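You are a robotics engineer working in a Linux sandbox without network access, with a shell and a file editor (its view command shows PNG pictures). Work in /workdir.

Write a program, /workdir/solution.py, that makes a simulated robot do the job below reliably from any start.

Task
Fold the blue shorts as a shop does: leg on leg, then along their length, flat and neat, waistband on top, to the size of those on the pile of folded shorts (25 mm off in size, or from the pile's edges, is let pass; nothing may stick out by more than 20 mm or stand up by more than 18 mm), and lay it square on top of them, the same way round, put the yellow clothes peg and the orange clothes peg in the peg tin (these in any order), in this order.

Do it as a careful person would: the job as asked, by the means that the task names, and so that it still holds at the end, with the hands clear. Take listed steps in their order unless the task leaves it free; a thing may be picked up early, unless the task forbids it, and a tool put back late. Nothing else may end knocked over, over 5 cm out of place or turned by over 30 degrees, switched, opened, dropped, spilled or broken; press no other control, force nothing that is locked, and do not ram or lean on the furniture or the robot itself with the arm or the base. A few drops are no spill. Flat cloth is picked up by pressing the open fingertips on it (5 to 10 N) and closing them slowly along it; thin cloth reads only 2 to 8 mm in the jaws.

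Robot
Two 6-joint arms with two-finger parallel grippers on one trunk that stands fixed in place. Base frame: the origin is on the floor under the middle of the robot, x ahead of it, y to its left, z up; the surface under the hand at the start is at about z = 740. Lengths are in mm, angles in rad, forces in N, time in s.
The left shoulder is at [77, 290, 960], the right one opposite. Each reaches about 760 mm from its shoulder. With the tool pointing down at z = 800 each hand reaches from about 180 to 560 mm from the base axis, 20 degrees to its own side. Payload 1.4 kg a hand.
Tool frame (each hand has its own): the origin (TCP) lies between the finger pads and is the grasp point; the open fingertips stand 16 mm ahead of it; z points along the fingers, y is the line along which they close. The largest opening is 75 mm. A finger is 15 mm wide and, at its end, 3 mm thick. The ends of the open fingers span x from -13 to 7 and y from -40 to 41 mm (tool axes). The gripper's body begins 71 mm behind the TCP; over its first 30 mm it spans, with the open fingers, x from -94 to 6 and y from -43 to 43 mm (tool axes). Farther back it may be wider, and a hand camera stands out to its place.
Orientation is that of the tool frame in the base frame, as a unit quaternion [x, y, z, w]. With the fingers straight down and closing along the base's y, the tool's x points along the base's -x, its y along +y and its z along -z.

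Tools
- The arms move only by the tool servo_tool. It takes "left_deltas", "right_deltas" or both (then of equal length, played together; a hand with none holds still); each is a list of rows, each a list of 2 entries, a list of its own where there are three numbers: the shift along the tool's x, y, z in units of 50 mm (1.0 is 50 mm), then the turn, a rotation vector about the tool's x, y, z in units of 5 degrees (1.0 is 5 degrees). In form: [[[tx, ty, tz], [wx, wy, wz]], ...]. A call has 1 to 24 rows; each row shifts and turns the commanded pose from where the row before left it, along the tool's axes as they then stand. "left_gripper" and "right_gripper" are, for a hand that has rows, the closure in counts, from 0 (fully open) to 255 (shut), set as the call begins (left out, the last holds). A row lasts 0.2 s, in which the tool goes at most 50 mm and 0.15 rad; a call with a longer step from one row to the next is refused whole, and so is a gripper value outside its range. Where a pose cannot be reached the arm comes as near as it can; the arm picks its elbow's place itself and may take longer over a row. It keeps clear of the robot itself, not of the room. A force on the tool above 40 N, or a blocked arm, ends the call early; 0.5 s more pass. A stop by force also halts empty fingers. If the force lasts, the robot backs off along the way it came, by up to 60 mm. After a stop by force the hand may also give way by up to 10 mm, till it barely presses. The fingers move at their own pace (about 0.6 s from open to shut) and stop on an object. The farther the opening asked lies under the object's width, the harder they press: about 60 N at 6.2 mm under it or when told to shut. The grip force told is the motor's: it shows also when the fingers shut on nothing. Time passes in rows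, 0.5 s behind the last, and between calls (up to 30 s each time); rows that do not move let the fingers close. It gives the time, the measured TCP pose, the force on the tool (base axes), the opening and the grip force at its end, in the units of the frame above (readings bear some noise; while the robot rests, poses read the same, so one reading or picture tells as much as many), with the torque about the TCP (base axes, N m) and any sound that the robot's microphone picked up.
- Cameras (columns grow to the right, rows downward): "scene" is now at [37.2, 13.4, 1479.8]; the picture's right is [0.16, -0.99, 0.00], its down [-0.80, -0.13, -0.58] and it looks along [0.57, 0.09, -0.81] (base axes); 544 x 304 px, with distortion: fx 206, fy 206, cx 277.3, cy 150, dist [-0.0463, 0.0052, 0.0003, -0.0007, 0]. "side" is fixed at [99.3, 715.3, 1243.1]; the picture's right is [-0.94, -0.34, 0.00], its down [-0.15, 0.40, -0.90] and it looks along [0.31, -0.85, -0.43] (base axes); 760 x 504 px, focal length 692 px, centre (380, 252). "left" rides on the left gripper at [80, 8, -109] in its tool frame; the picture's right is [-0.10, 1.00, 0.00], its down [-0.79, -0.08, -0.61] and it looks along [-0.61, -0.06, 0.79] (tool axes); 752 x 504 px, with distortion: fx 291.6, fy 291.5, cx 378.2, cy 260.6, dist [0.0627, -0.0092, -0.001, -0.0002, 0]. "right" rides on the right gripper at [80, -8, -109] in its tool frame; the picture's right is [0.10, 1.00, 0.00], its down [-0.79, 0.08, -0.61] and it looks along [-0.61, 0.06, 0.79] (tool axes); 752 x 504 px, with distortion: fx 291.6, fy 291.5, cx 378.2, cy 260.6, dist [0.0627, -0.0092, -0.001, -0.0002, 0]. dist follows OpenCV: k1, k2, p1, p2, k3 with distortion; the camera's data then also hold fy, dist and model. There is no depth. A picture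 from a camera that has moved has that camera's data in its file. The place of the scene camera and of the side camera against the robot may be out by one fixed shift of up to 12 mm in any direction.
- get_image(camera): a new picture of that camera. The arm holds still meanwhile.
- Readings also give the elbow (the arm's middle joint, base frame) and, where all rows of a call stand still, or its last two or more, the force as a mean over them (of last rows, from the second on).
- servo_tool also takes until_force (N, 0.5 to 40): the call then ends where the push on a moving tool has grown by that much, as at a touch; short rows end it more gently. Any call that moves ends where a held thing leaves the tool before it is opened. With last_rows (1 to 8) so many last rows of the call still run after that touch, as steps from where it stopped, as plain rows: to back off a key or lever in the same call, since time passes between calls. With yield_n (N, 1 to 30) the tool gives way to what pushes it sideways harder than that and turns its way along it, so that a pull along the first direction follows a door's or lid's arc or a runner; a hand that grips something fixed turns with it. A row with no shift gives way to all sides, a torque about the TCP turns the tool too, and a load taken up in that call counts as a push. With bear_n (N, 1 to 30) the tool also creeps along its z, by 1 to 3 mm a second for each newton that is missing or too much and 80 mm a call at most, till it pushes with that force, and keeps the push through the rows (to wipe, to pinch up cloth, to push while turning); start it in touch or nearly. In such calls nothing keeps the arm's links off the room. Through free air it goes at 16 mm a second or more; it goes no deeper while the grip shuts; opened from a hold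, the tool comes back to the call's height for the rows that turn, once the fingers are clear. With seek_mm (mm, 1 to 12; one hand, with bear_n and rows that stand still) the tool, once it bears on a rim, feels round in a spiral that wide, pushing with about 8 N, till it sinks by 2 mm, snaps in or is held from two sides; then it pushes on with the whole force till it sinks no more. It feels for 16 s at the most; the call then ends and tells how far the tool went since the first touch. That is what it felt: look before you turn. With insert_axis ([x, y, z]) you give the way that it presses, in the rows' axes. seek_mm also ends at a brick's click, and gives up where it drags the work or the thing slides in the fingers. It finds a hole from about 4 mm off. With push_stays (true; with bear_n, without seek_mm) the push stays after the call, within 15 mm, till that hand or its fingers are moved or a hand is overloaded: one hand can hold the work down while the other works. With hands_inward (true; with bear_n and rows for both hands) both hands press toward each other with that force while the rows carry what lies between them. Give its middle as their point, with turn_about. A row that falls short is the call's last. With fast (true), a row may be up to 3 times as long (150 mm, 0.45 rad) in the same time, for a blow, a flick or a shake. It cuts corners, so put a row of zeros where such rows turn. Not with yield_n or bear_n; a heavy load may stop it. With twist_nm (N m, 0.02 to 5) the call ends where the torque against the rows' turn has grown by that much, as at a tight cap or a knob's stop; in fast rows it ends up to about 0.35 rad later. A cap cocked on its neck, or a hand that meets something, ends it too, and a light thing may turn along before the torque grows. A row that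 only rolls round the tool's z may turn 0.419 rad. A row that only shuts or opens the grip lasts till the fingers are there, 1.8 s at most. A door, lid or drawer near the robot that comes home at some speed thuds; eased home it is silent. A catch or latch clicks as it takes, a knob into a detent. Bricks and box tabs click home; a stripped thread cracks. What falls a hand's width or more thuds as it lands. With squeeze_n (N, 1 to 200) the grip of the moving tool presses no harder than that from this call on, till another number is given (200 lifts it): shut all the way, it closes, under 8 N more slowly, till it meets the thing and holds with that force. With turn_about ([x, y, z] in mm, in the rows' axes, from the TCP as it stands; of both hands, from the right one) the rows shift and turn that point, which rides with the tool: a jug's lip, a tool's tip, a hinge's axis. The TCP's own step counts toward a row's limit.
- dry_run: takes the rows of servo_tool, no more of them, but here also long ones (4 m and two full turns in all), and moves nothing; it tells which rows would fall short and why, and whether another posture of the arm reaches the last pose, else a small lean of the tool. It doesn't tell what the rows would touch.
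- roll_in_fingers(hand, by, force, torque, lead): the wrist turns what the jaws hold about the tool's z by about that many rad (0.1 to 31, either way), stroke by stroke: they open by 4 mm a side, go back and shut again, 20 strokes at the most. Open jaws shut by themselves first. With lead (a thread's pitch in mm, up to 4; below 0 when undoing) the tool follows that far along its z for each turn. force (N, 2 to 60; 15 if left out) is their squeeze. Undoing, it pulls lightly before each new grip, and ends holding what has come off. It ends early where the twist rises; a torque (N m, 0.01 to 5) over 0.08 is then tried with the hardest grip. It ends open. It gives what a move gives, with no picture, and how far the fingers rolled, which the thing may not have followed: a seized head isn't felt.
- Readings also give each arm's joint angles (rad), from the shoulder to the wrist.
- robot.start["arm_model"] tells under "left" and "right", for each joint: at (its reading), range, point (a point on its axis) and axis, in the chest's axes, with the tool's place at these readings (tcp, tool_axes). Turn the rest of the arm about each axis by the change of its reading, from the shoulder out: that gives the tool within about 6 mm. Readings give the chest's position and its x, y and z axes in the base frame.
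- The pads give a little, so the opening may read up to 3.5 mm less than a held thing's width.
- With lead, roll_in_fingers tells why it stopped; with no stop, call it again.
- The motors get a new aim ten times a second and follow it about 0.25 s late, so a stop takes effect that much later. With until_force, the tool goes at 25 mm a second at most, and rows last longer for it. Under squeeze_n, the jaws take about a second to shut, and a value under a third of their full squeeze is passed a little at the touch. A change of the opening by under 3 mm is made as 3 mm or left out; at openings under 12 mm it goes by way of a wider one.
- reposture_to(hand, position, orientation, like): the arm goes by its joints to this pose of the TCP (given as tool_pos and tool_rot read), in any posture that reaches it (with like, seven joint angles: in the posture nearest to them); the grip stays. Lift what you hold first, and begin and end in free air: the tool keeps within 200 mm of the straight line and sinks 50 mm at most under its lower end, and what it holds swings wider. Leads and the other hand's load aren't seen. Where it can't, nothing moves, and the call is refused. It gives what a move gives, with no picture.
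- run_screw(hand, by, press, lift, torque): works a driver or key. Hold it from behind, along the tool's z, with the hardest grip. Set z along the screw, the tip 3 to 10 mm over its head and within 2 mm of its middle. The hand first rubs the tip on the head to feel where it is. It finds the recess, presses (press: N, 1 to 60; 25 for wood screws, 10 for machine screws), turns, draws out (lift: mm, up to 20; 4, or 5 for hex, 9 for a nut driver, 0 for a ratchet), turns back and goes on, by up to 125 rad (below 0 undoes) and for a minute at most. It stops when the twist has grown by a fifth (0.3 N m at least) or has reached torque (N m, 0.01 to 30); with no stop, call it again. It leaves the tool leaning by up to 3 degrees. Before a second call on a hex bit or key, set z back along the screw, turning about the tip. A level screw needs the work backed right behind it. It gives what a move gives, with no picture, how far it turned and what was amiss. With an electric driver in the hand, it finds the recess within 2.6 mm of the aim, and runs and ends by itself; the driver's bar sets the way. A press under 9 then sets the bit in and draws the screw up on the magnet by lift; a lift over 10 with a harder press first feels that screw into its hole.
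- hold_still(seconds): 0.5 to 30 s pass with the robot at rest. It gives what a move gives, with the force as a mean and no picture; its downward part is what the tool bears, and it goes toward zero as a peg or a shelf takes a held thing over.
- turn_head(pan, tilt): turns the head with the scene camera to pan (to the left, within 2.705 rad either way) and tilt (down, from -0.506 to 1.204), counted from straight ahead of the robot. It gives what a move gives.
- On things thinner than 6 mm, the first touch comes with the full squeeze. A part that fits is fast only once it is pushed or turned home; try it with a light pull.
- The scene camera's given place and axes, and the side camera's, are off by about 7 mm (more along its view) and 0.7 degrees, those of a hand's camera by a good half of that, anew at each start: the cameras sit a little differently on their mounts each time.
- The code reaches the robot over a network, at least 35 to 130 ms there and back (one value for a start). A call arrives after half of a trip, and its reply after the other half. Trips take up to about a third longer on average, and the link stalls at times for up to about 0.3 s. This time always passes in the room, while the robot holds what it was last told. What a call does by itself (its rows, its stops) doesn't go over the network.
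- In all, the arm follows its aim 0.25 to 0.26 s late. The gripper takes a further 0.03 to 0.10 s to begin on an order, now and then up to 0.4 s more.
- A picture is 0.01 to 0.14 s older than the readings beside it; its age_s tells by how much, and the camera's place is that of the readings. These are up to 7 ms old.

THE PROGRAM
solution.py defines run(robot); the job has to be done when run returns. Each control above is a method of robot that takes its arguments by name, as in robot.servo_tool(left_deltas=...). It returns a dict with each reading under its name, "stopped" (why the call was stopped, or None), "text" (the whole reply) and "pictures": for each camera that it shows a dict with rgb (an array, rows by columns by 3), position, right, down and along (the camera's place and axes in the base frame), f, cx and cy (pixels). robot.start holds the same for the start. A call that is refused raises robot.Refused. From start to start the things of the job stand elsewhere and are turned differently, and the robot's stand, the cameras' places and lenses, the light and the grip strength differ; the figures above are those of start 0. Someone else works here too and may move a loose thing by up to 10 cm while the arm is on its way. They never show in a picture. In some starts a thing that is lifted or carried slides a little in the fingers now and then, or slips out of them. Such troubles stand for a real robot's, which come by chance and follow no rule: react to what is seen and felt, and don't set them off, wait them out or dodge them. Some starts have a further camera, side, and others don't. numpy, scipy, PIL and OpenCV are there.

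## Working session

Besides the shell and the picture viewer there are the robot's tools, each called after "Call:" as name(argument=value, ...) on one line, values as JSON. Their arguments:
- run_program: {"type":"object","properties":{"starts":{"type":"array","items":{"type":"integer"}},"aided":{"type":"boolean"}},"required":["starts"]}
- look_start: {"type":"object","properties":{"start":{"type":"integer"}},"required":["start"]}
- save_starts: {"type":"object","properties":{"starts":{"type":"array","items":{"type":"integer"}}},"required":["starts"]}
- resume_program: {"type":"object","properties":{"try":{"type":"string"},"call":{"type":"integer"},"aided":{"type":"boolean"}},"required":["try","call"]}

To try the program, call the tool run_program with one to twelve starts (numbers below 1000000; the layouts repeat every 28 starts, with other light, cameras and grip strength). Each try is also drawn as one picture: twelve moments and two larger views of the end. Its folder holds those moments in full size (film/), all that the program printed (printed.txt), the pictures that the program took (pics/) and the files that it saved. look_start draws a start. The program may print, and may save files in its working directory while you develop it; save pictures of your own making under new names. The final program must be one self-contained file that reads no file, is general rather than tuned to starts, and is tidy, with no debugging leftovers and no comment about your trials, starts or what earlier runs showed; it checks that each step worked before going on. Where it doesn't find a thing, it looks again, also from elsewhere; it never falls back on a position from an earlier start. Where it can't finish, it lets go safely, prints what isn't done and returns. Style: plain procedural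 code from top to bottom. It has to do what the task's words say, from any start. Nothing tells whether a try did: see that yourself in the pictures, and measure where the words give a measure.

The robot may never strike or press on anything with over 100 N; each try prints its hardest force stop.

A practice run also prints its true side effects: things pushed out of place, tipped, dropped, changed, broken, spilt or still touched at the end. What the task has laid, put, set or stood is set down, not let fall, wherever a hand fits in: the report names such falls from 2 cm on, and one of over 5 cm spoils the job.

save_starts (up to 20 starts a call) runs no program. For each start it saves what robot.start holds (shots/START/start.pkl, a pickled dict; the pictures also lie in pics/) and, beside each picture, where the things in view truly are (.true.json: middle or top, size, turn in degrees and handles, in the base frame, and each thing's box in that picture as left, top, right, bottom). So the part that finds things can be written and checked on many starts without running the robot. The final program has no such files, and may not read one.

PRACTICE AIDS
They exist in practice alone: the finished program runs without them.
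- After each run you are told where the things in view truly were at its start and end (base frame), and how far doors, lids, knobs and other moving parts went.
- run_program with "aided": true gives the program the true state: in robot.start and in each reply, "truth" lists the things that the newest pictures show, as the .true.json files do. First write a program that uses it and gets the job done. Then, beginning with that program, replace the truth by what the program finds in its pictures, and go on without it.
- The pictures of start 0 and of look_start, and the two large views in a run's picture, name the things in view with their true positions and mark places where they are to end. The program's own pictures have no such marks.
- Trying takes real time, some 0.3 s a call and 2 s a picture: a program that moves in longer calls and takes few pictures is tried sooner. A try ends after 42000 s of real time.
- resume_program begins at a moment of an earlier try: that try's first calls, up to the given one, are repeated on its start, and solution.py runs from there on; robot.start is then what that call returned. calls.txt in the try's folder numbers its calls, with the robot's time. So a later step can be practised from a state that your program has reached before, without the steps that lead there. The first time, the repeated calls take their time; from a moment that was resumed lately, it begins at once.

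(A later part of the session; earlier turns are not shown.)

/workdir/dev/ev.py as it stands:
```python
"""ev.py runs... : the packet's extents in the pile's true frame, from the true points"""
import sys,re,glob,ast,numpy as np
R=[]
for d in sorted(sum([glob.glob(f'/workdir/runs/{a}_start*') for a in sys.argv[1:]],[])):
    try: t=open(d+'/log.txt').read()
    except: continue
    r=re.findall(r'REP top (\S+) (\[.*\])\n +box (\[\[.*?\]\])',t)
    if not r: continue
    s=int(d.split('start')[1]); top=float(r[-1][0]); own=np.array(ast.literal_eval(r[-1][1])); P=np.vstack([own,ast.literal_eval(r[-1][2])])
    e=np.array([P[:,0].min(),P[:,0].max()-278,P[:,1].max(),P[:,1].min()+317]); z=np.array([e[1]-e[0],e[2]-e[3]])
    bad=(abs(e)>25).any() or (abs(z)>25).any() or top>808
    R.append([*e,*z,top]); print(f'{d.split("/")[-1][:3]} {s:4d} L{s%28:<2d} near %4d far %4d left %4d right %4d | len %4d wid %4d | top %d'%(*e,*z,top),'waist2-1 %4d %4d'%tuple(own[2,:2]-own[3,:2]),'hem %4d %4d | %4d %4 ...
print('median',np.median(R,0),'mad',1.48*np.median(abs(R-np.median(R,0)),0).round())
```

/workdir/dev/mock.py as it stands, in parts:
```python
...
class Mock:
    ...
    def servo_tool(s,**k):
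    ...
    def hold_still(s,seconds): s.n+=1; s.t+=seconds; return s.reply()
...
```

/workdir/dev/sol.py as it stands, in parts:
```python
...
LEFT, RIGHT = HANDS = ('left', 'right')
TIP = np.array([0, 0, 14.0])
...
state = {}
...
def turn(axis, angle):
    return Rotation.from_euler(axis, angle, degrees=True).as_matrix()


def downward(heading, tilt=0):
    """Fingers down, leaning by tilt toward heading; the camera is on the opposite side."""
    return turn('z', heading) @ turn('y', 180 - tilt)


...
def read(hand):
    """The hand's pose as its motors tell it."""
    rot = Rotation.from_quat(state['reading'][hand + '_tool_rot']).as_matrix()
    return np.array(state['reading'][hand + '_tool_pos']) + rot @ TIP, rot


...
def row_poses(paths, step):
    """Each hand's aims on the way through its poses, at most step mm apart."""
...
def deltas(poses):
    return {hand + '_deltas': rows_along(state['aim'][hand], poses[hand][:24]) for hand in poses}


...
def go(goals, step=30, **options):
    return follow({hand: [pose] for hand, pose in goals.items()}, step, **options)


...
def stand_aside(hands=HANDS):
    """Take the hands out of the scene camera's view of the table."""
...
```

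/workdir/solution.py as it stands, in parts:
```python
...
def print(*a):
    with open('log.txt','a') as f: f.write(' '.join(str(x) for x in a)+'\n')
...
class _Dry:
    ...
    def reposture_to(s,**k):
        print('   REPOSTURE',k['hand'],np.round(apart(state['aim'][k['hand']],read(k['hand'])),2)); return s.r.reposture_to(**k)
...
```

Call:
run_program(starts=[821,835,849,863], aided=true)

```text
start 821: the program ran to its end; ended at 123 s after 100 calls; force stops 0; side effects: none; picture: runs/063_start821/film.png
truly, at the start (base frame, mm): blue shorts middle [453.0, 210.0, 743.0], its own corners (two of the hem, then the upper outer ends) [[215.0, -107.0, 746.0], [215.0, 527.0, 746.0], [695.0, 408.0, 747.0], [694.0, 15.0, 750.0]], the middle of its top edge [695.0, 210.0, 743.0], 100% lying open; yellow clothes peg middle [256.0, -135.0, 748.0], turned -13.0 degrees; peg tin top [344.0, -357.0, 744.0], turned -104.0 degrees; orange clothes peg middle [363.0, -168.0, 748.0], turned 34.0 degrees; peg tin middle [344.0, -357.0, 765.0], turned -104.0 degrees; folded red shorts middle [614.0, -248.0, 764.0], turned -88.0 degrees; folded beige shorts middle [607.0, -243.0, 748.0], turned -90.0 degrees; red stopper middle [343.0, -495.0, 785.0], turned -90.0 degrees; green stopper middle [395.0, -495.0, 785.0], turned -90.0 degrees
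truly, at the end (base frame, mm): blue shorts middle [597.0, -228.0, 781.0], its own corners (two of the hem, then the upper outer ends) [[691.0, -400.0, 785.0], [686.0, -398.0, 776.0], [736.0, -275.0, 791.0], [752.0, -267.0, 777.0]], the middle of its top edge [730.0, -89.0, 795.0], 31% lying open; yellow clothes peg middle [256.0, -135.0, 748.0], turned -13.0 degrees; peg tin top [344.0, -357.0, 744.0], turned -104.0 degrees; orange clothes peg middle [363.0, -168.0, 748.0], turned 34.0 degrees; red stopper middle [343.0, -495.0, 785.0], turned -90.0 degrees; green stopper middle [395.0, -495.0, 785.0], turned -90.0 degrees; mustard pot middle [335.0, -605.0, 762.0], turned -90.0 degrees; blue liner middle [335.0, -685.0, 767.0], turned -90.0 degrees; mustard lid middle [456.0, -495.0, 774.0], turned -90.0 degrees; peg tin middle [344.0, -357.0, 765.0], turned -104.0 degrees; cruet post middle [515.0, -495.0, 806.0], turned -90.0 degrees; gallery plate middle [475.0, -632.0, 748.0], turned -90.0 degrees

start 835: the program ran to its end; ended at 137 s after 112 calls; force stops 0; side effects: none; picture: runs/063_start835/film.png
truly, at the start (base frame, mm): blue shorts middle [453.0, 260.0, 743.0], its own corners (two of the hem, then the upper outer ends) [[215.0, -57.0, 746.0], [215.0, 577.0, 746.0], [695.0, 458.0, 747.0], [694.0, 65.0, 750.0]], the middle of its top edge [695.0, 260.0, 743.0], 100% lying open; yellow clothes peg middle [313.0, -75.0, 748.0], turned -7.0 degrees; peg tin top [247.0, -277.0, 744.0], turned -85.0 degrees; orange clothes peg middle [245.0, -159.0, 748.0], turned -74.0 degrees; peg tin middle [247.0, -277.0, 765.0], turned -85.0 degrees; folded red shorts middle [519.0, -234.0, 764.0], turned -87.0 degrees; folded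 beige shorts middle [513.0, -229.0, 748.0], turned -90.0 degrees; red stopper middle [343.0, -445.0, 785.0], turned -90.0 degrees; green stopper middle [395.0, -445.0, 785.0], turned -90.0 degrees; mustard lid middle [456.0, -445.0, 774.0], turned -90.0 degrees; cruet post middle [515.0, -445.0, 806.0], turned -90.0 degrees
truly, at the end (base frame, mm): blue shorts middle [495.0, -205.0, 780.0], its own corners (two of the hem, then the upper outer ends) [[586.0, -374.0, 782.0], [572.0, -374.0, 779.0], [643.0, -241.0, 794.0], [659.0, -243.0, 780.0]], the middle of its top edge [623.0, -55.0, 781.0], 32% lying open; yellow clothes peg middle [314.0, -79.0, 748.0], turned -1.0 degrees; peg tin top [247.0, -277.0, 744.0], turned -85.0 degrees; orange clothes peg middle [245.0, -159.0, 748.0], turned -74.0 degrees; red stopper middle [343.0, -445.0, 785.0], turned -90.0 degrees; mustard pot middle [335.0, -555.0, 762.0], turned -90.0 degrees; green stopper middle [395.0, -445.0, 785.0], turned -90.0 degrees; blue liner middle [335.0, -635.0, 767.0], turned -90.0 degrees; mustard lid middle [456.0, -445.0, 774.0], turned -90.0 degrees; peg tin middle [247.0, -277.0, 765.0], turned -85.0 degrees; cruet post middle [515.0, -445.0, 806.0], turned -90.0 degrees; gallery plate middle [475.0, -582.0, 748.0], turned -90.0 degrees; cruet base middle [450.0, -790.0, 768.0], turned -90.0 degrees

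start 849: the program ran to its end; ended at 135 s after 101 calls; force stops 0; side effects: none; picture: runs/063_start849/film.png
truly, at the start (base frame, mm): blue shorts middle [453.0, 210.0, 743.0], its own corners (two of the hem, then the upper outer ends) [[215.0, -107.0, 746.0], [215.0, 527.0, 746.0], [695.0, 408.0, 747.0], [694.0, 15.0, 750.0]], the middle of its top edge [695.0, 210.0, 743.0], 100% lying open; yellow clothes peg middle [256.0, -135.0, 748.0], turned -13.0 degrees; peg tin top [344.0, -357.0, 744.0], turned -104.0 degrees; orange clothes peg middle [363.0, -168.0, 748.0], turned 34.0 degrees; peg tin middle [344.0, -357.0, 765.0], turned -104.0 degrees; folded red shorts middle [614.0, -248.0, 764.0], turned -88.0 degrees; folded beige shorts middle [607.0, -243.0, 748.0], turned -90.0 degrees; red stopper middle [343.0, -495.0, 785.0], turned -90.0 degrees; green stopper middle [395.0, -495.0, 785.0], turned -90.0 degrees; mustard lid middle [456.0, -495.0, 774.0], turned -90.0 degrees; cruet post middle [515.0, -495.0, 806.0], turned -90.0 degrees
truly, at the end (base frame, mm): blue shorts middle [592.0, -228.0, 781.0], its own corners (two of the hem, then the upper outer ends) [[674.0, -413.0, 774.0], [669.0, -395.0, 773.0], [734.0, -271.0, 790.0], [748.0, -273.0, 779.0]], the middle of its top edge [726.0, -82.0, 785.0], 32% lying open; yellow clothes peg middle [256.0, -135.0, 748.0], turned -13.0 degrees; peg tin top [344.0, -357.0, 744.0], turned -104.0 degrees; orange clothes peg middle [363.0, -168.0, 748.0], turned 34.0 degrees; red stopper middle [343.0, -495.0, 785.0], turned -90.0 degrees; green stopper middle [395.0, -495.0, 785.0], turned -90.0 degrees; mustard pot middle [335.0, -605.0, 762.0], turned -90.0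 degrees; blue liner middle [335.0, -685.0, 767.0], turned -90.0 degrees; mustard lid middle [456.0, -495.0, 774.0], turned -90.0 degrees; peg tin middle [344.0, -357.0, 765.0], turned -104.0 degrees; cruet post middle [515.0, -495.0, 806.0], turned -90.0 degrees; gallery plate middle [475.0, -632.0, 748.0], turned -90.0 degrees

start 863: the program ran to its end; ended at 145 s after 115 calls; force stops 0; side effects: none; picture: runs/063_start863/film.png
truly, at the start (base frame, mm): blue shorts middle [453.0, 260.0, 743.0], its own corners (two of the hem, then the upper outer ends) [[215.0, -57.0, 746.0], [215.0, 577.0, 746.0], [695.0, 458.0, 747.0], [694.0, 65.0, 750.0]], the middle of its top edge [695.0, 260.0, 743.0], 100% lying open; yellow clothes peg middle [313.0, -75.0, 748.0], turned -7.0 degrees; peg tin top [247.0, -277.0, 744.0], turned -85.0 degrees; orange clothes peg middle [245.0, -159.0, 748.0], turned -74.0 degrees; peg tin middle [247.0, -277.0, 765.0], turned -85.0 degrees; folded red shorts middle [519.0, -234.0, 764.0], turned -87.0 degrees; folded beige shorts middle [513.0, -229.0, 748.0], turned -90.0 degrees; red stopper middle [343.0, -445.0, 785.0], turned -90.0 degrees; green stopper middle [395.0, -445.0, 785.0], turned -90.0 degrees; mustard lid middle [456.0, -445.0, 774.0], turned -90.0 degrees; cruet post middle [515.0, -445.0, 806.0], turned -90.0 degrees
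truly, at the end (base frame, mm): blue shorts middle [494.0, -202.0, 780.0], its own corners (two of the hem, then the upper outer ends) [[591.0, -369.0, 779.0], [564.0, -372.0, 773.0], [638.0, -243.0, 792.0], [660.0, -242.0, 781.0]], the middle of its top edge [628.0, -55.0, 783.0], 33% lying open; yellow clothes peg middle [315.0, -81.0, 748.0], turned 1.0 degrees; peg tin top [247.0, -277.0, 744.0], turned -85.0 degrees; orange clothes peg middle [245.0, -159.0, 748.0], turned -74.0 degrees; red stopper middle [343.0, -445.0, 785.0], turned -90.0 degrees; mustard pot middle [335.0, -555.0, 762.0], turned -90.0 degrees; green stopper middle [395.0, -445.0, 785.0], turned -90.0 degrees; blue liner middle [335.0, -635.0, 767.0], turned -90.0 degrees; mustard lid middle [456.0, -445.0, 774.0], turned -90.0 degrees; peg tin middle [247.0, -277.0, 765.0], turned -85.0 degrees; cruet post middle [515.0, -445.0, 806.0], turned -90.0 degrees; gallery plate middle [475.0, -582.0, 748.0], turned -90.0 degrees; cruet base middle [450.0, -790.0, 768.0], turned -90.0 degrees
```

```bash
cd /workdir; cp dev/sol_062.py solution.py; cd dev; python ev.py 063; for s in 821 835 849 863; do echo == $s; grep -E "FORCE|Laid|On the|^press|^sag|^hang|grips|^pile|release|dry|locate.*red" ../runs/063_start$s/log.txt | cut -c1-260; done
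```

```text
063  821 L9  near    0 far   -2 left   -2 right    4 | len   -2 wid   -6 | top 801 waist2-1  -16   -7 hem  211 -313 |  206 -310 n=1 
063  835 L23 near   -9 far    0 left   15 right   16 | len    9 wid   -1 | top 797 waist2-1  -16    3 hem  199 -301 |  185 -301 n=2 
063  849 L9  near  -10 far   -6 left    4 right   -8 | len    4 wid   12 | top 804 waist2-1  -14    3 hem  193 -325 |  189 -307 n=1 
063  863 L23 near  -17 far    1 left   15 right   19 | len   18 wid   -4 | top 797 waist2-1  -22    0 hem  204 -297 |  177 -298 n=2 
median [ -9.5  -1.    9.5  10.    6.5  -2.5 799. ] mad [ 5.92  2.96  8.88 11.84  8.88  2.96  2.96]
== 821
   FORCE 27 None t=19.2 ['fold_shorts:974', 'fold_leg_on_leg:594', 'pinch_hem:534', 'g:1023', 'press:225', 'go:174'] [(array([230., 496., 752.]), [-2.2, -1.6, 27.2])]
press t=19 | l [230 496 752] d=[ 3  5 24] Fz=27 w=54.0
   FORCE 27 None t=24.8 ['g:1023', 'pinch:235', 'g:1023', 'set_fingers:187', 'shift:183', 'go:174'] [(array([228., 496., 751.]), [-6.8, -0.9, 26.4])]
   FORCE 24 None t=26.0 ['g:1023', 'pinch:236', 'g:1023', 'set_fingers:187', 'shift:183', 'go:174'] [(array([245., 494., 751.]), [-2.9, -2.1, 23.6])]
press t=40 | l [314 -75 754] d=[ 9 -2 33] Fz=9 w=17.4
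press t=50 | l [282 -78 754] d=[ 7 -4 33] Fz=10 w=18.1
pile [477.4 -96.8   2.7] true [469.6 -94.9   2. ]
  locate left red True [ -5. -11.   9.] [-3.1 -0.5 -4.1] [52]
  locate right red True [-5.  9.  5.] [3.3 0.6 3.3] [121]
  locate left red True [-12. -15.  12.] [-4.8  2.  -1.2] [52, 41]
  locate right red True [-4.  9. 11.] [2.  0.8 2.8] [121, 62]
press t=76 | l [422 170 750] d=[10  2 26] Fz=13 w=75.1 | r [421 -43 748] d=[ 6  4 28] Fz=11 w=75.1
hang t=86 | l [ 393   47 1081] d=[-10  -1 -18] Fz=-4 w=6.7 | r [ 414 -147 1087] d=[ -1  13 -11] Fz=-0 w=5.9
  grips [ -24.5 -247.5]
pile None true [469.6 -94.9   2. ]
sag t=89 | l [ 577 -124 1105] d=[-10  -8 -28] Fz=-4 w=6.3 | r [ 597 -320 1113] d=[ -1  19 -20] Fz=0 w=5.5
   dry every row is in reach
sag t=94 | l [ 556 -131  847] d=[ 3 -7 -8] Fz=-4 w=6.3 | r [ 567 -330  844] d=[12 16 -3] Fz=-3 w=5.5
sag t=95 | l [ 502 -130  798] d=[ -2  -6 -13] Fz=-5 w=6.3 | r [ 513 -332  801] d=[ 8 14 -3] Fz=-2 w=5.5
Laid out: waistband at 278 (least 276), left edge at -2.
sag t=96 | l [ 495 -133  795] d=[ 3 -9 -1] Fz=-2 w=6.3 | r [ 506 -337  793] d=[13 10  6] Fz=-2 w=5.5
sag t=97 | l [ 489 -132  790] d=[  3 -11  -2] Fz=-4 w=6.3 | r [ 505 -336  793] d=[19  8  9] Fz=-1 w=5.5
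release t=99 | l [ 488 -125  785] d=[ 1 -6 -5] Fz=-2 w=22.2 | r [ 489 -338  783] d=[8 4 2] Fz=-2 w=21.5
press t=110 | l [ 523 -125  780] d=[ 22 -11  49] Fz=10 w=8.1
press t=118 | l [ 495 -174  783] d=[ 17 -14  46] Fz=8 w=8.1
On the pile: waistband at 268 (least 264), left edge at 2.
== 835
press t=19 | l [218 542 743] d=[-1  4 19] Fz=12 w=53.7
press t=38 | l [307 -26 748] d=[ 6  0 26] Fz=10 w=17.8
press t=50 | l [277 -30 748] d=[ 5 -2 26] Fz=11 w=18.3
pile [375.3 -84.8   3.3] true [371.9 -83.5   3. ]
  locate left red False [0. 0. 0.] [0. 0. 0.] [36]
  locate right red True [-5.  5.  5.] [0.8 0.5 1. ] [117]
  locate left red True [  4.   6. -21.] [-1.8  3.3 -3.7] [64]
  locate left red True [  4.   4. -23.] [-2.6  3.3 -4.1] [64, 0]
  locate right red True [-5.  7.  9.] [-0.1  1.1 -0. ] [117, 65]
press t=76 | l [420 224 747] d=[-17  16  -8] Fz=13 w=74.8 | r [424  12 753] d=[ 6  4 31] Fz=9 w=75.0
hang t=86 | l [ 414  118 1014] d=[ -9  -2 -56] Fz=-3 w=8.4 | r [ 415  -85 1079] d=[ -3  16 -14] Fz=-1 w=7.7
  grips [ -20.8 -243.8]
pile [374.8 -84.7   3.3] true [371.9 -83.5   3. ]
sag t=89 | l [ 486 -103 1065] d=[ -4  -4 -68] Fz=-2 w=8.4 | r [ 502 -308 1113] d=[ -1  13 -20] Fz=1 w=7.5
   dry every row is in reach
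sag t=94 | l [ 439 -106  833] d=[-12   0 -54] Fz=-5 w=7.9 | r [ 472 -309  848] d=[11 19  0] Fz=-4 w=7.3
sag t=96 | l [ 405 -113  814] d=[-12   0 -42] Fz=-1 w=7.7 | r [ 418 -316  807] d=[11 20  5] Fz=-1 w=7.0
Laid out: waistband at 280 (least 268), left edge at 28.
pile None true [371.9 -83.5   3. ]
sag t=100 | l [ 488 -110 1078] d=[ -2  -1 -55] Fz=-2 w=7.9 | r [ 500 -320 1104] d=[ -3  11 -29] Fz=-3 w=7.0
   dry every row is in reach
sag t=105 | l [ 440 -106  829] d=[-11   0 -53] Fz=-4 w=7.7 | r [ 453 -314  854] d=[ 8 15 -2] Fz=-5 w=6.6
sag t=107 | l [ 405 -114  809] d=[-10  -2 -46] Fz=-4 w=7.0 | r [ 421 -319  813] d=[12 16  8] Fz=3 w=6.6
Laid out: waistband at 284 (least 272), left edge at 18.
sag t=108 | l [ 395 -115  802] d=[-12  -4 -27] Fz=0 w=7.0 | r [ 408 -322  794] d=[27 12 19] Fz=1 w=7.0
sag t=109 | l [ 394 -112  799] d=[-14  -4 -25] Fz=2 w=7.0 | r [ 400 -320  794] d=[34 12 22] Fz=1 w=7.0
release t=111 | l [ 393 -109  793] d=[-17   0 -26] Fz=2 w=22.0 | r [ 374 -327  778] d=[14  5 10] Fz=1 w=22.0
press t=126 | l [411 -91 761] d=[-17  20 -39] Fz=3 w=8.1
press t=133 | l [ 387 -146  765] d=[-17  10 -17] Fz=7 w=8.1
On the pile: waistband at 268 (least 258), left edge at 19.
== 849
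press t=20 | l [231 478 744] d=[-1  2 18] Fz=19 w=54.1
press t=47 | l [318 -91 751] d=[ 9 -2 30] Fz=11 w=18.5
press t=56 | l [286 -93 752] d=[ 6 -4 30] Fz=11 w=18.2
pile [ 482.2 -101.9    3.2] true [469.6 -94.9   2. ]
  locate left red True [ -2. -13.  17.] [-4.1 -0.2 -4.5] [50]
  locate right red True [8. 3. 3.] [4.4 0.1 3.1] [127]
  locate left red True [ -7. -19.  14.] [-6.1  1.2 -1.8] [50, 40]
  locate right red True [ 9.  2. 11.] [2.4 0.1 2.4] [127, 69]
press t=83 | l [389 155 741] d=[ 5 -3 16] Fz=8 w=74.6 | r [364 -59 734] d=[ 3  2 12] Fz=6 w=74.2
hang t=94 | l [ 365   45 1094] d=[-11   4 -17] Fz=-5 w=7.9 | r [ 365 -164 1094] d=[ -3  14 -18] Fz=-5 w=8.6
  grips [ -21.4 -244.4]
pile None true [469.6 -94.9   2. ]
sag t=97 | l [ 579 -125 1100] d=[-13  -8 -33] Fz=-2 w=7.6 | r [ 602 -329 1114] d=[ -3  11 -19] Fz=-1 w=8.6
   dry every row is in reach
sag t=102 | l [ 560 -120  844] d=[  2   0 -16] Fz=-5 w=7.3 | r [ 565 -333  836] d=[  4  10 -10] Fz=-6 w=8.6
sag t=104 | l [ 512 -122  802] d=[  2   5 -16] Fz=-4 w=7.3 | r [ 521 -337  802] d=[  1  12 -10] Fz=-4 w=8.6
Laid out: waistband at 274 (least 270), left edge at 16.
sag t=105 | l [ 508 -129  803] d=[3 2 4] Fz=1 w=7.3 | r [ 509 -345  792] d=[ 6  9 -2] Fz=-4 w=8.6
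sag t=106 | l [ 508 -129  803] d=[ 4 -2 11] Fz=1 w=7.3 | r [ 508 -344  791] d=[9 7 1] Fz=-2 w=8.6
release t=112 | l [ 507 -127  800] d=[ 5 -2 14] Fz=2 w=22.4 | r [ 503 -344  788] d=[6 4 0] Fz=-3 w=21.4
press t=124 | l [ 546 -126  782] d=[ 25 -10  50] Fz=8 w=7.9
press t=130 | l [ 517 -177  783] d=[ 15 -14  46] Fz=8 w=7.9
On the pile: waistband at 266 (least 262), left edge at 6.
== 863
press t=20 | l [220 543 745] d=[ 1  3 19] Fz=13 w=53.6
press t=42 | l [305 -29 748] d=[ 7 -1 27] Fz=9 w=17.6
press t=54 | l [273 -28 748] d=[ 5 -3 29] Fz=10 w=17.6
pile [371.6 -86.9   2.7] true [371.9 -83.5   3. ]
  locate left red True [  0.   0. -20.] [ 0.6  3.1 -3.4] [40]
  locate right red True [-9.  3.  5.] [-0.1  1.2  1. ] [114]
  locate left red True [  1.  -3. -23.] [-0.2  3.7 -3.8] [40, 0]
  locate right red True [-9.  5.  5.] [-0.1  1.8  0.5] [114, 60]
press t=78 | l [420 225 749] d=[-17  15 -11] Fz=13 w=74.9 | r [422  13 751] d=[ 6  3 29] Fz=10 w=74.9
hang t=88 | l [ 412  108 1010] d=[ -6  -4 -58] Fz=-2 w=8.6 | r [ 408  -85 1084] d=[-5 17 -8] Fz=-1 w=7.9
  grips [ -21.3 -244.3]
pile [370.6 -87.6   3. ] true [371.9 -83.5   3. ]
sag t=90 | l [ 488 -111 1065] d=[ -2  -8 -68] Fz=-0 w=8.3 | r [ 502 -307 1115] d=[  1  19 -18] Fz=1 w=7.6
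   dry every row is in reach
sag t=96 | l [ 436 -115  833] d=[-12  -5 -54] Fz=-5 w=8.3 | r [ 463 -311  840] d=[ 8 22 -5] Fz=-4 w=5.0
sag t=97 | l [ 400 -120  810] d=[-13  -5 -46] Fz=-4 w=8.3 | r [ 416 -315  809] d=[14 22  2] Fz=-3 w=5.0
Laid out: waistband at 280 (least 266), left edge at 30.
pile None true [371.9 -83.5   3. ]
sag t=102 | l [ 487 -119 1073] d=[ -3  -7 -60] Fz=-2 w=8.3 | r [ 496 -319 1101] d=[ -5  14 -32] Fz=-3 w=4.7
   dry every row is in reach
sag t=107 | l [ 437 -112  839] d=[-10  -4 -48] Fz=-5 w=7.9 | r [ 453 -310  862] d=[14 20  3] Fz=-4 w=4.7
sag t=108 | l [ 399 -121  816] d=[-12  -6 -34] Fz=-2 w=7.9 | r [ 407 -316  805] d=[10 22  6] Fz=4 w=4.7
Laid out: waistband at 278 (least 266), left edge at 26.
sag t=110 | l [ 392 -121  793] d=[-16  -7 -24] Fz=2 w=7.9 | r [ 399 -321  794] d=[25 18 17] Fz=-1 w=4.7
sag t=111 | l [ 391 -120  788] d=[-21  -7 -26] Fz=2 w=7.9 | r [ 391 -321  794] d=[33 16 20] Fz=1 w=4.7
release t=112 | l [ 396 -115  782] d=[-21  -3 -31] Fz=3 w=22.0 | r [ 362 -332  777] d=[11  3  6] Fz=1 w=21.6
press t=128 | l [414 -98 773] d=[-13  16 -29] Fz=3 w=7.9
press t=141 | l [ 388 -151  771] d=[-16  13 -29] Fz=3 w=7.9
On the pile: waistband at 270 (least 260), left edge at 18.
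```

```bash
cd /workdir; for s in 835 863; do echo == $s; cut -c1-330 runs/063_start$s/log.txt | sed -n 1,60p; done; grep -l "out of reach" runs/06[0-3]*/log.txt runs/06[0-3]*/printed.txt
```

```text
== 835
flat [203.6 261.1   0.8]
    true top 757.0 [[215, -57, 746], [215, 577, 746], [695, 458, 747], [694, 65, 750], [695, 260, 743]]
  mount [2.8 1.2 0. ]
  locate left blue True [-4. 20.  3.] [-1.4  2.5 -5.9] [123]
  locate left blue True [-10. -12.  -2.] [-1.8  0.5 -5.4] [131]
  down to [ 1. -0. -7.] d [-2.  4.  7.]
press t=19 | l [218 542 743] d=[-1  4 19] Fz=12 w=53.7
pinch t=23 | l [233 544 743] d=[15  6 18] Fz=12 w=4.2
  down to [ 2. -3. -9.] d [ 5.  2. 12.]
press t=38 | l [307 -26 748] d=[ 6  0 26] Fz=10 w=17.8
  down to [-1.  1.  0.] d [ 4. -1. 12.]
press t=50 | l [277 -30 748] d=[ 5 -2 26] Fz=11 w=18.3
Move cut short: out of reach
   !! ["left hand out of reach, approached as far as the arm can: row 2 (row 2: the arm would meet the robot's body; short by 1.0 mm and 0.105 rad)"] [[0.0, 0.0], [2.41, 0.02]]
smoothed t=55 | l [231 -10 765] d=[-18  20 -44] Fz=-4 w=75.0
pile [375.3 -84.8   3.3] true [371.9 -83.5   3. ]
halved [206.9 255.7   1. ] scene err [ 6.7 -3.8  5.1]
    true top 765.0 [[215, -57, 742], [215, -52, 755], [689, 71, 757], [693, 65, 748], [687, 256, 752]]
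   ?? [[55.02, 0.12], [7.76, 0.04]] []
  locate left red False [0. 0. 0.] [0. 0. 0.] [36]
  locate right red True [-5.  5.  5.] [0.8 0.5 1. ] [117]
   ?? [[57.8, 0.1], [2.84, 0.02]] []
   ?? [[56.24, 0.1], [2.76, 0.02]] []
  locate left red True [  4.   6. -21.] [-1.8  3.3 -3.7] [64]
  locate left red True [  4.   4. -23.] [-2.6  3.3 -4.1] [64, 0]
  locate right red True [-5.  7.  9.] [-0.1  1.1 -0. ] [117, 65]
  locate left blue True [-2.  5. -3.] [ 2.6  0.8 -7.9] [337]
  locate right blue True [-2.  6.  5.] [ 0.1  2.6 -0.5] [422]
  down to [ 1.  1. -1.] [-0.  0.  2.] d [-20.  18. -22.] [ 3.  2. 11.]
press t=76 | l [420 224 747] d=[-17  16  -8] Fz=13 w=74.8 | r [424  12 753] d=[ 6  4 31] Fz=9 w=75.0
pinch t=83 | l [431 219 748] d=[-6 11 -7] Fz=10 w=8.8 | r [428  20 753] d=[10 13 31] Fz=10 w=7.9
   ?? [[56.9, 0.16], [21.7, 0.07]] []
hang t=86 | l [ 414  118 1014] d=[ -9  -2 -56] Fz=-3 w=8.4 | r [ 415  -85 1079] d=[ -3  16 -14] Fz=-1 w=7.7
  grips [ -20.8 -243.8]
pile [374.8 -84.7   3.3] true [371.9 -83.5   3. ]
   ?? [[67.88, 0.15], [24.26, 0.08]] []
sag t=89 | l [ 486 -103 1065] d=[ -4  -4 -68] Fz=-2 w=8.4 | r [ 502 -308 1113] d=[ -1  13 -20] Fz=1 w=7.5
   ?? [[71.4, 0.14], [28.77, 0.07]] []
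   dry every row is in reach
   ?? [[57.37, 0.13], [24.04, 0.1]] []
   ?? [[55.18, 0.08], [22.29, 0.11]] []
sag t=94 | l [ 439 -106  833] d=[-12   0 -54] Fz=-5 w=7.9 | r [ 472 -309  848] d=[11 19  0] Fz=-4 w=7.3
sag t=96 | l [ 405 -113  814] d=[-12   0 -42] Fz=-1 w=7.7 | r [ 418 -316  807] d=[11 20  5] Fz=-1 w=7.0
    REP top 839.0 [[215, -295, 779], [204, -293, 777], [280, -161, 790], [292, -164, 777], [260, 26, 773]]
        box [[34, -277, 802], [215, -295, 779], [260, 26, 773], [16, -6, 837], [130, -123, 787]] 0.29 {}
Laid out: waistband at 280 (least 268), left edge at 28.
   ?? [[65.26, 0.12], [28.97, 0.09]] []
pile None true [371.9 -83.5   3. ]
   ?? [[55.52, 0.11], [31.61, 0.09]] []
sag t=100 | l [ 488 -110 1078] d=[ -2  -1 -55] Fz=-2 w=7.9 | r [ 500 -320 1104] d=[ -3  11 -29] Fz=-3 w=7.0
   ?? [[76.13, 0.14], [25.34, 0.07]] []
   dry every row is in reach
   ?? [[61.15, 0.14], [20.59, 0.09]] []
sag t=105 | l [ 440 -106  829] d=[-11   0 -53] Fz=-4 w=7.7 | r [ 453 -314  854] d=[ 8 15 -2] Fz=-5 w=6.6
sag t=107 | l [ 405 -114  809] d=[-10  -2 -46] Fz=-4 w=7.0 | r [ 421 -319  813] d=[12 16  8] Fz=3 w=6.6
    REP top 834.0 [[217, -301, 783], [203, -301, 779], [279, -171, 790], [293, -173, 776], [264, 16, 780]]
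        box [[37, -279, 808], [217, -301, 783], [264, 16, 780], [18, -8, 832], [133, -129, 787]] 0.29 {}
Laid out: waistband at 284 (least 272), left edge at 18.
sag t=108 | l [ 395 -115  802] d=[-12  -4 -27] Fz=0 w=7.0 | r [ 408 -322  794] d=[27 12 19] Fz=1 w=7.0
sag t=109 | l [ 394 -112  799] d=[-14  -4 -25] Fz=2 w=7.0 | r [ 400 -320  794] d=[34 12 22] Fz=1 w=7.0
== 863
flat [202.7 263.2   0.1]
    true top 757.0 [[215, -57, 746], [215, 577, 746], [695, 458, 747], [694, 65, 750], [695, 260, 743]]
  mount [1.1 0.4 0. ]
  locate left blue True [-8. 22.  4.] [-0.9  2.  -4.9] [123]
  locate left blue True [ -9. -11.  -0.] [-1.3  0.2 -4.3] [132]
  down to [1. 0. 1.] d [0. 2. 7.]
press t=20 | l [220 543 745] d=[ 1  3 19] Fz=13 w=53.6
pinch t=25 | l [232 544 744] d=[13  4 19] Fz=11 w=3.6
  down to [0. 0. 1.] d [ 6.  1. 13.]
press t=42 | l [305 -29 748] d=[ 7 -1 27] Fz=9 w=17.6
  down to [-1.  2. -1.] d [ 5. -4. 15.]
press t=54 | l [273 -28 748] d=[ 5 -3 29] Fz=10 w=17.6
Move cut short: out of reach
   !! ["left hand out of reach, approached as far as the arm can: row 1 (row 1: the arm would meet the robot's body; short by 1.0 mm and 0.07 rad)"] [[0.0, 0.0], [4.0, 0.02]]
smoothed t=59 | l [227 -10 765] d=[-18  18 -43] Fz=-2 w=74.9
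pile [371.6 -86.9   2.7] true [371.9 -83.5   3. ]
halved [205.3 254.7   0.9] scene err [ 8.5 -5.2  8.5]
    true top 765.0 [[214, -57, 742], [218, -52, 758], [688, 79, 756], [692, 68, 748], [684, 260, 750]]
   ?? [[57.09, 0.16], [14.3, 0.07]] []
  locate left red True [  0.   0. -20.] [ 0.6  3.1 -3.4] [40]
  locate right red True [-9.  3.  5.] [-0.1  1.2  1. ] [114]
  locate left red True [  1.  -3. -23.] [-0.2  3.7 -3.8] [40, 0]
  locate right red True [-9.  5.  5.] [-0.1  1.8  0.5] [114, 60]
   ?? [[55.47, 0.08], [12.39, 0.06]] []
  locate left blue True [-1.  6. -2.] [ 3.1  0.8 -7.1] [359]
  locate right blue True [-2.  5.  3.] [-0.2  3.1  0. ] [419]
  down to [-2.  1.  1.] [-0. -0.  2.] d [-20.  17. -27.] [ 4.  1. 11.]
press t=78 | l [420 225 749] d=[-17  15 -11] Fz=13 w=74.9 | r [422  13 751] d=[ 6  3 29] Fz=10 w=74.9
pinch t=84 | l [432 220 749] d=[ -6  10 -11] Fz=11 w=8.6 | r [424  20 750] d=[ 8 10 28] Fz=9 w=8.6
   ?? [[58.68, 0.16], [19.47, 0.07]] []
hang t=88 | l [ 412  108 1010] d=[ -6  -4 -58] Fz=-2 w=8.6 | r [ 408  -85 1084] d=[-5 17 -8] Fz=-1 w=7.9
  grips [ -21.3 -244.3]
pile [370.6 -87.6   3. ] true [371.9 -83.5   3. ]
   ?? [[68.12, 0.15], [26.27, 0.11]] []
sag t=90 | l [ 488 -111 1065] d=[ -2  -8 -68] Fz=-0 w=8.3 | r [ 502 -307 1115] d=[  1  19 -18] Fz=1 w=7.6
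   ?? [[79.49, 0.16], [27.11, 0.08]] []
   dry every row is in reach
   ?? [[58.96, 0.11], [22.68, 0.09]] []
   ?? [[55.66, 0.09], [23.72, 0.12]] []
sag t=96 | l [ 436 -115  833] d=[-12  -5 -54] Fz=-5 w=8.3 | r [ 463 -311  840] d=[ 8 22 -5] Fz=-4 w=5.0
sag t=97 | l [ 400 -120  810] d=[-13  -5 -46] Fz=-4 w=8.3 | r [ 416 -315  809] d=[14 22  2] Fz=-3 w=5.0
    REP top 838.0 [[230, -283, 774], [203, -286, 774], [273, -160, 789], [294, -158, 777], [261, 29, 773]]
        box [[35, -274, 802], [230, -283, 774], [261, 29, 773], [15, 0, 829], [130, -119, 787]] 0.3 {}
Laid out: waistband at 280 (least 266), left edge at 30.
   ?? [[64.64, 0.12], [31.85, 0.11]] []
pile None true [371.9 -83.5   3. ]
   ?? [[60.95, 0.12], [35.3, 0.11]] []
sag t=102 | l [ 487 -119 1073] d=[ -3  -7 -60] Fz=-2 w=8.3 | r [ 496 -319 1101] d=[ -5  14 -32] Fz=-3 w=4.7
   ?? [[88.36, 0.15], [29.14, 0.09]] []
   dry every row is in reach
   ?? [[60.46, 0.14], [23.84, 0.11]] []
sag t=107 | l [ 437 -112  839] d=[-10  -4 -48] Fz=-5 w=7.9 | r [ 453 -310  862] d=[14 20  3] Fz=-4 w=4.7
sag t=108 | l [ 399 -121  816] d=[-12  -6 -34] Fz=-2 w=7.9 | r [ 407 -316  805] d=[10 22  6] Fz=4 w=4.7
    REP top 844.0 [[222, -289, 779], [195, -292, 773], [268, -167, 790], [291, -164, 779], [262, 24, 780]]
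        box [[26, -274, 799], [222, -289, 779], [262, 24, 780], [13, -1, 836], [127, -121, 788]] 0.3 {}
Laid out: waistband at 278 (least 266), left edge at 26.
sag t=110 | l [ 392 -121  793] d=[-16  -7 -24] Fz=2 w=7.9 | r [ 399 -321  794] d=[25 18 17] Fz=-1 w=4.7
sag t=111 | l [ 391 -120  788] d=[-21  -7 -26] Fz=2 w=7.9 | r [ 391 -321  794] d=[33 16 20] Fz=1 w=4.7
release t=112 | l [ 396 -115  782] d=[-21  -3 -31] Fz=3 w=22.0 | r [ 362 -332  777] d=[11  3  6] Fz=1 w=21.6
  down to [ 4. -4. 15.] d [-14.  19. -49.]
runs/061_start764/log.txt
runs/061_start767/log.txt
runs/061_start771/log.txt
runs/063_start835/log.txt
runs/063_start863/log.txt
runs/060_start732/printed.txt
runs/062_start827/printed.txt
runs/062_start835/printed.txt
```

```bash
cd /workdir/dev; cat > shorttail.py <<'E'

def run(robot):
    np.set_printoptions(precision=2,suppress=True,linewidth=200)
    state.update({'robot': robot, 'reading': robot.start, 'head': None,
                  'camera error': {camera: np.zeros(3) for camera in ('scene', *HANDS)},
                  'hand error': {hand: (np.zeros(3), np.eye(3)) for hand in HANDS}})
    state['aim'] = {hand: read(hand) for hand in HANDS}
    stand_aside()
    def put(p):
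        state['reading']=robot.reposture_to(hand=LEFT,position=(p[0]-p[1]@TIP).tolist(),orientation=Rotation.from_matrix(p[1]).as_quat().tolist()); state['aim'][LEFT]=p
    def diff(a,b): return (b[0]-a[0]).round(1), Rotation.from_matrix(b[1]@a[1].T).as_rotvec().round(3)
    near=(np.array([290,-25,790.]),downward(-90,10)@turn('x',7)); far=(np.array([560,200,850.]),downward(0,10))
    go({LEFT:(np.array([330,200,900.]),downward(-40,10))},100); go({LEFT:near},100)
    for home,d,step in ((near,[-130,0,0],6),(near,[-130,0,0],15),(near,[-130,0,0],28),(near,[-130,0,0],48),(near,[-140,0,0],149),(far,[140,0,0],10),(far,[140,0,0],30),(far,[140,0,0],48),(far,[140,0,0],149)):
        if home is far: go({LEFT:far},60)
        put(home); robot.hold_still(seconds=0.5); state['reading']=robot.hold_still(seconds=0.5)
        print('\n=== step',step,d,'at home',*diff(home,read(LEFT)))
        P=row_poses({LEFT:[(home[0]+d,home[1])]},step)
        r=state['reading']=robot.servo_tool(**deltas(P),**({'fast':True} if step>50 else {}))
        print([l for l in r['text'].split('\n') if not re.match(r'(time_s|left_|right_|chest|head)',l)],r['stopped'])
        m=re.findall(r'(\w+) hand out of reach.*?row (\d+).*?short by ([\d.]+) mm and ([\d.]+)', r['text'])
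        k=int(m[0][1]) if m else len(P[LEFT])
        print('rows',len(P[LEFT]),'k',k,'read-row',*diff(P[LEFT][k-1],read(LEFT)),'read-last',*diff(P[LEFT][-1],read(LEFT)))
        state['aim'][LEFT]=P[LEFT][k-1]
        go({LEFT:home},30); state['reading']=robot.hold_still(seconds=0.5)
        print('back home',*diff(home,read(LEFT)))
        put(home)
E
cat sol.py shorttail.py > ../solution.py
```

```text
(no output)
```

Call:
run_program(starts=[835], aided=true)

```text
start 835: the program ran to its end; ended at 76 s after 70 calls; force stops 0; side effects: none; picture: runs/064_start835/film.png
truly, at the start (base frame, mm): blue shorts middle [453.0, 260.0, 743.0], its own corners (two of the hem, then the upper outer ends) [[215.0, -57.0, 746.0], [215.0, 577.0, 746.0], [695.0, 458.0, 747.0], [694.0, 65.0, 750.0]], the middle of its top edge [695.0, 260.0, 743.0], 100% lying open; yellow clothes peg middle [313.0, -75.0, 748.0], turned -7.0 degrees; peg tin top [247.0, -277.0, 744.0], turned -85.0 degrees; orange clothes peg middle [245.0, -159.0, 748.0], turned -74.0 degrees; peg tin middle [247.0, -277.0, 765.0], turned -85.0 degrees; folded red shorts middle [519.0, -234.0, 764.0], turned -87.0 degrees; folded beige shorts middle [513.0, -229.0, 748.0], turned -90.0 degrees; red stopper middle [343.0, -445.0, 785.0], turned -90.0 degrees; green stopper middle [395.0, -445.0, 785.0], turned -90.0 degrees; mustard lid middle [456.0, -445.0, 774.0], turned -90.0 degrees; cruet post middle [515.0, -445.0, 806.0], turned -90.0 degrees
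truly, at the end (base frame, mm): blue shorts middle [453.0, 260.0, 743.0], its own corners (two of the hem, then the upper outer ends) [[215.0, -57.0, 746.0], [215.0, 577.0, 746.0], [695.0, 458.0, 747.0], [694.0, 65.0, 750.0]], the middle of its top edge [695.0, 260.0, 743.0], 100% lying open; yellow clothes peg middle [313.0, -75.0, 748.0], turned -7.0 degrees; peg tin top [247.0, -277.0, 744.0], turned -85.0 degrees; orange clothes peg middle [245.0, -159.0, 748.0], turned -74.0 degrees; red stopper middle [343.0, -445.0, 785.0], turned -90.0 degrees; mustard pot middle [335.0, -555.0, 762.0], turned -90.0 degrees; green stopper middle [395.0, -445.0, 785.0], turned -90.0 degrees; blue liner middle [335.0, -635.0, 767.0], turned -90.0 degrees; mustard lid middle [456.0, -445.0, 774.0], turned -90.0 degrees; peg tin middle [247.0, -277.0, 765.0], turned -85.0 degrees; cruet post middle [515.0, -445.0, 806.0], turned -90.0 degrees; gallery plate middle [475.0, -582.0, 748.0], turned -90.0 degrees; folded beige shorts middle [513.0, -229.0, 748.0], turned -90.0 degrees; folded red shorts middle [519.0, -234.0, 764.0], turned -87.0 degrees; cruet base middle [450.0, -790.0, 768.0], turned -90.0 degrees
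0 rad)", "left joints allow a turn about the tool's z of: [0.0, -2.618]"] None
rows 3 k 2 read-row [11.7  9.  -7.5] [ 0.03  0.02 -0.03] read-last [55.1  9.  -7.5] [ 0.03  0.02 -0.03]
back home [14.3  1.6  6. ] [-0.01 -0.02  0.01]

=== step 149 [-140, 0, 0] at home [4.6 1.7 2.3] [ 0.01 -0.01 -0.01]
["left hand out of reach, approached as far as the arm can: row 1 (row 1: the arm would meet the robot's body; short by 64.0 mm and 0.0 rad)", "left joints allow a turn about the tool's z of: [0.0, -2.618]"] None
rows 1 k 1 read-row [60.6 10.4 -9. ] [ 0.05  0.03 -0.04] read-last [60.6 10.4 -9. ] [ 0.05  0.03 -0.04]
back home [66.2 -0.1  7.3] [-0.01 -0.02  0.01]

=== step 10 [140, 0, 0] at home [ 0.8 -1.   4.6] [-0.01 -0.01 -0.02]
["left hand out of reach, approached as far as the arm can: row 1 (row 1: the arm can't take that pose from this posture; short by 4.0 mm and 0.0 rad)", "left joints allow a turn about the tool's z of: [2.269, -1.92]"] None
rows 15 k 1 read-row [ 5.3 -3.  11.9] [-0.02 -0.05 -0.02] read-last [-125.4   -3.    11.9] [-0.02 -0.05 -0.02]
back home [ -9.1  -0.1 -14.6] [-0.    0.04 -0.01]

=== step 30 [140, 0, 0] at home [ 3.1 -1.8 10.4] [-0.01 -0.03 -0.01]
["left hand out of reach, approached as far as the arm can: row 1 (row 1: the arm can't take that pose from this posture; short by 23.0 mm and 0.0 rad)", "left joints allow a turn about the tool's z of: [2.269, -1.92]"] None
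rows 5 k 1 read-row [-15.   -2.7  10.5] [-0.02 -0.04 -0.01] read-last [-127.    -2.7   10.5] [-0.02 -0.04 -0.01]
back home [-24.8   2.3 -11.1] [-0.    0.03 -0.01]

=== step 48 [140, 0, 0] at home [ 2.2 -1.8  8.1] [-0.01 -0.02 -0.01]
["left hand out of reach, approached as far as the arm can: row 1 (row 1: the arm can't take that pose from this posture; short by 41.0 mm and 0.0 rad)", "left joints allow a turn about the tool's z of: [2.269, -1.92]"] None
rows 3 k 1 read-row [-33.1  -3.3  10.5] [-0.02 -0.05 -0.01] read-last [-126.4   -3.3   10.5] [-0.02 -0.05 -0.01]
back home [-42.6   2.9  -8.4] [-0.    0.03 -0.01]

=== step 149 [140, 0, 0] at home [ 1.9 -3.   9.5] [-0.01 -0.02 -0.  ]
["left hand out of reach, approached as far as the arm can: row 1 (row 1: the arm can't take that pose from this posture; short by 134.0 mm and 0.0 rad)", "left joints allow a turn about the tool's z of: [2.269, -1.92]"] None
rows 1 k 1 read-row [-125.5   -5.     7.1] [-0.02 -0.05 -0.  ] read-last [-125.5   -5.     7.1] [-0.02 -0.05 -0.  ]
back home [-134.7    0.1   -8. ] [-0.    0.02 -0.01]
```

```bash
cd /workdir; cp dev/sol_062.py solution.py; cat runs/064_start835/printed.txt | cut -c1-500
```

```text
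=== step 6 [-130, 0, 0] at home [0.3 0.5 4.2] [-0.01 -0.02  0.01]
["left hand out of reach, approached as far as the arm can: row 13 (row 13: the arm would meet the robot's body; short by 4.0 mm and 0.0 rad)", "left joints allow a turn about the tool's z of: [0.0, -2.618]"] None
rows 22 k 13 read-row [ 4.3  5.6 -8.6] [ 0.03  0.01 -0.01] read-last [57.5  5.6 -8.6] [ 0.03  0.01 -0.01]
back home [4.  2.  4.6] [-0.01 -0.01  0.01]

=== step 15 [-130, 0, 0] at home [3.1 0.7 4.8] [-0.01 -0.02  0.01]
["left hand out of reach, approached as far as the arm can: row 6 (row 6: the arm would meet the robot's body; short by 14.0 mm and 0.0 rad)", "left joints allow a turn about the tool's z of: [0.0, -2.618]"] None
rows 9 k 6 read-row [14.   4.7 -9.1] [ 0.03  0.01 -0.01] read-last [57.4  4.7 -9.1] [ 0.03  0.01 -0.01]
back home [15.4 -0.2  1.9] [-0.01 -0.01  0.01]

=== step 28 [-130, 0, 0] at home [ 3.1  4.2 -3.8] [ 0.02  0.   -0.  ]
["left hand out of reach, approached as far as the arm can: row 3 (row 3: the arm would meet the robot's body; short by 5.0 mm and 0.0 rad)", "left joints allow a turn about the tool's z of: [0.0, -2.618]"] None
rows 5 k 3 read-row [ 3.9  6.6 -7.3] [ 0.03  0.02 -0.02] read-last [55.9  6.6 -7.3] [ 0.03  0.02 -0.02]
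back home [6.1 1.2 5.4] [-0.01 -0.02  0.01]

=== step 48 [-130, 0, 0] at home [ 4.4 -0.6  5.2] [-0.01 -0.01  0.01]
["left hand out of reach, approached as far as the arm can: row 2 (row 2: the arm would meet the robot's body; short by 12.0 mm and 0.0 rad)", "left joints allow a turn about the tool's z of: [0.0, -2.618]"] None
rows 3 k 2 read-row [11.7  9.  -7.5] [ 0.03  0.02 -0.03] read-last [55.1  9.  -7.5] [ 0.03  0.02 -0.03]
back home [14.3  1.6  6. ] [-0.01 -0.02  0.01]

=== step 149 [-140, 0, 0] at home [4.6 1.7 2.3] [ 0.01 -0.01 -0.01]
["left hand out of reach, approached as far as the arm can: row 1 (row 1: the arm would meet the robot's body; short by 64.0 mm and 0.0 rad)", "left joints allow a turn about the tool's z of: [0.0, -2.618]"] None
rows 1 k 1 read-row [60.6 10.4 -9. ] [ 0.05  0.03 -0.04] read-last [60.6 10.4 -9. ] [ 0.05  0.03 -0.04]
back home [66.2 -0.1  7.3] [-0.01 -0.02  0.01]

=== step 10 [140, 0, 0] at home [ 0.8 -1.   4.6] [-0.01 -0.01 -0.02]
["left hand out of reach, approached as far as the arm can: row 1 (row 1: the arm can't take that pose from this posture; short by 4.0 mm and 0.0 rad)", "left joints allow a turn about the tool's z of: [2.269, -1.92]"] None
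rows 15 k 1 read-row [ 5.3 -3.  11.9] [-0.02 -0.05 -0.02] read-last [-125.4   -3.    11.9] [-0.02 -0.05 -0.02]
back home [ -9.1  -0.1 -14.6] [-0.    0.04 -0.01]

=== step 30 [140, 0, 0] at home [ 3.1 -1.8 10.4] [-0.01 -0.03 -0.01]
["left hand out of reach, approached as far as the arm can: row 1 (row 1: the arm can't take that pose from this posture; short by 23.0 mm and 0.0 rad)", "left joints allow a turn about the tool's z of: [2.269, -1.92]"] None
rows 5 k 1 read-row [-15.   -2.7  10.5] [-0.02 -0.04 -0.01] read-last [-127.    -2.7   10.5] [-0.02 -0.04 -0.01]
back home [-24.8   2.3 -11.1] [-0.    0.03 -0.01]

=== step 48 [140, 0, 0] at home [ 2.2 -1.8  8.1] [-0.01 -0.02 -0.01]
["left hand out of reach, approached as far as the arm can: row 1 (row 1: the arm can't take that pose from this posture; short by 41.0 mm and 0.0 rad)", "left joints allow a turn about the tool's z of: [2.269, -1.92]"] None
rows 3 k 1 read-row [-33.1  -3.3  10.5] [-0.02 -0.05 -0.01] read-last [-126.4   -3.3   10.5] [-0.02 -0.05 -0.01]
back home [-42.6   2.9  -8.4] [-0.    0.03 -0.01]

=== step 149 [140, 0, 0] at home [ 1.9 -3.   9.5] [-0.01 -0.02 -0.  ]
["left hand out of reach, approached as far as the arm can: row 1 (row 1: the arm can't take that pose from this posture; short by 134.0 mm and 0.0 rad)", "left joints allow a turn about the tool's z of: [2.269, -1.92]"] None
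rows 1 k 1 read-row [-125.5   -5.     7.1] [-0.02 -0.05 -0.  ] read-last [-125.5   -5.     7.1] [-0.02 -0.05 -0.  ]
back home [-134.7    0.1   -8. ] [-0.    0.02 -0.01]
```

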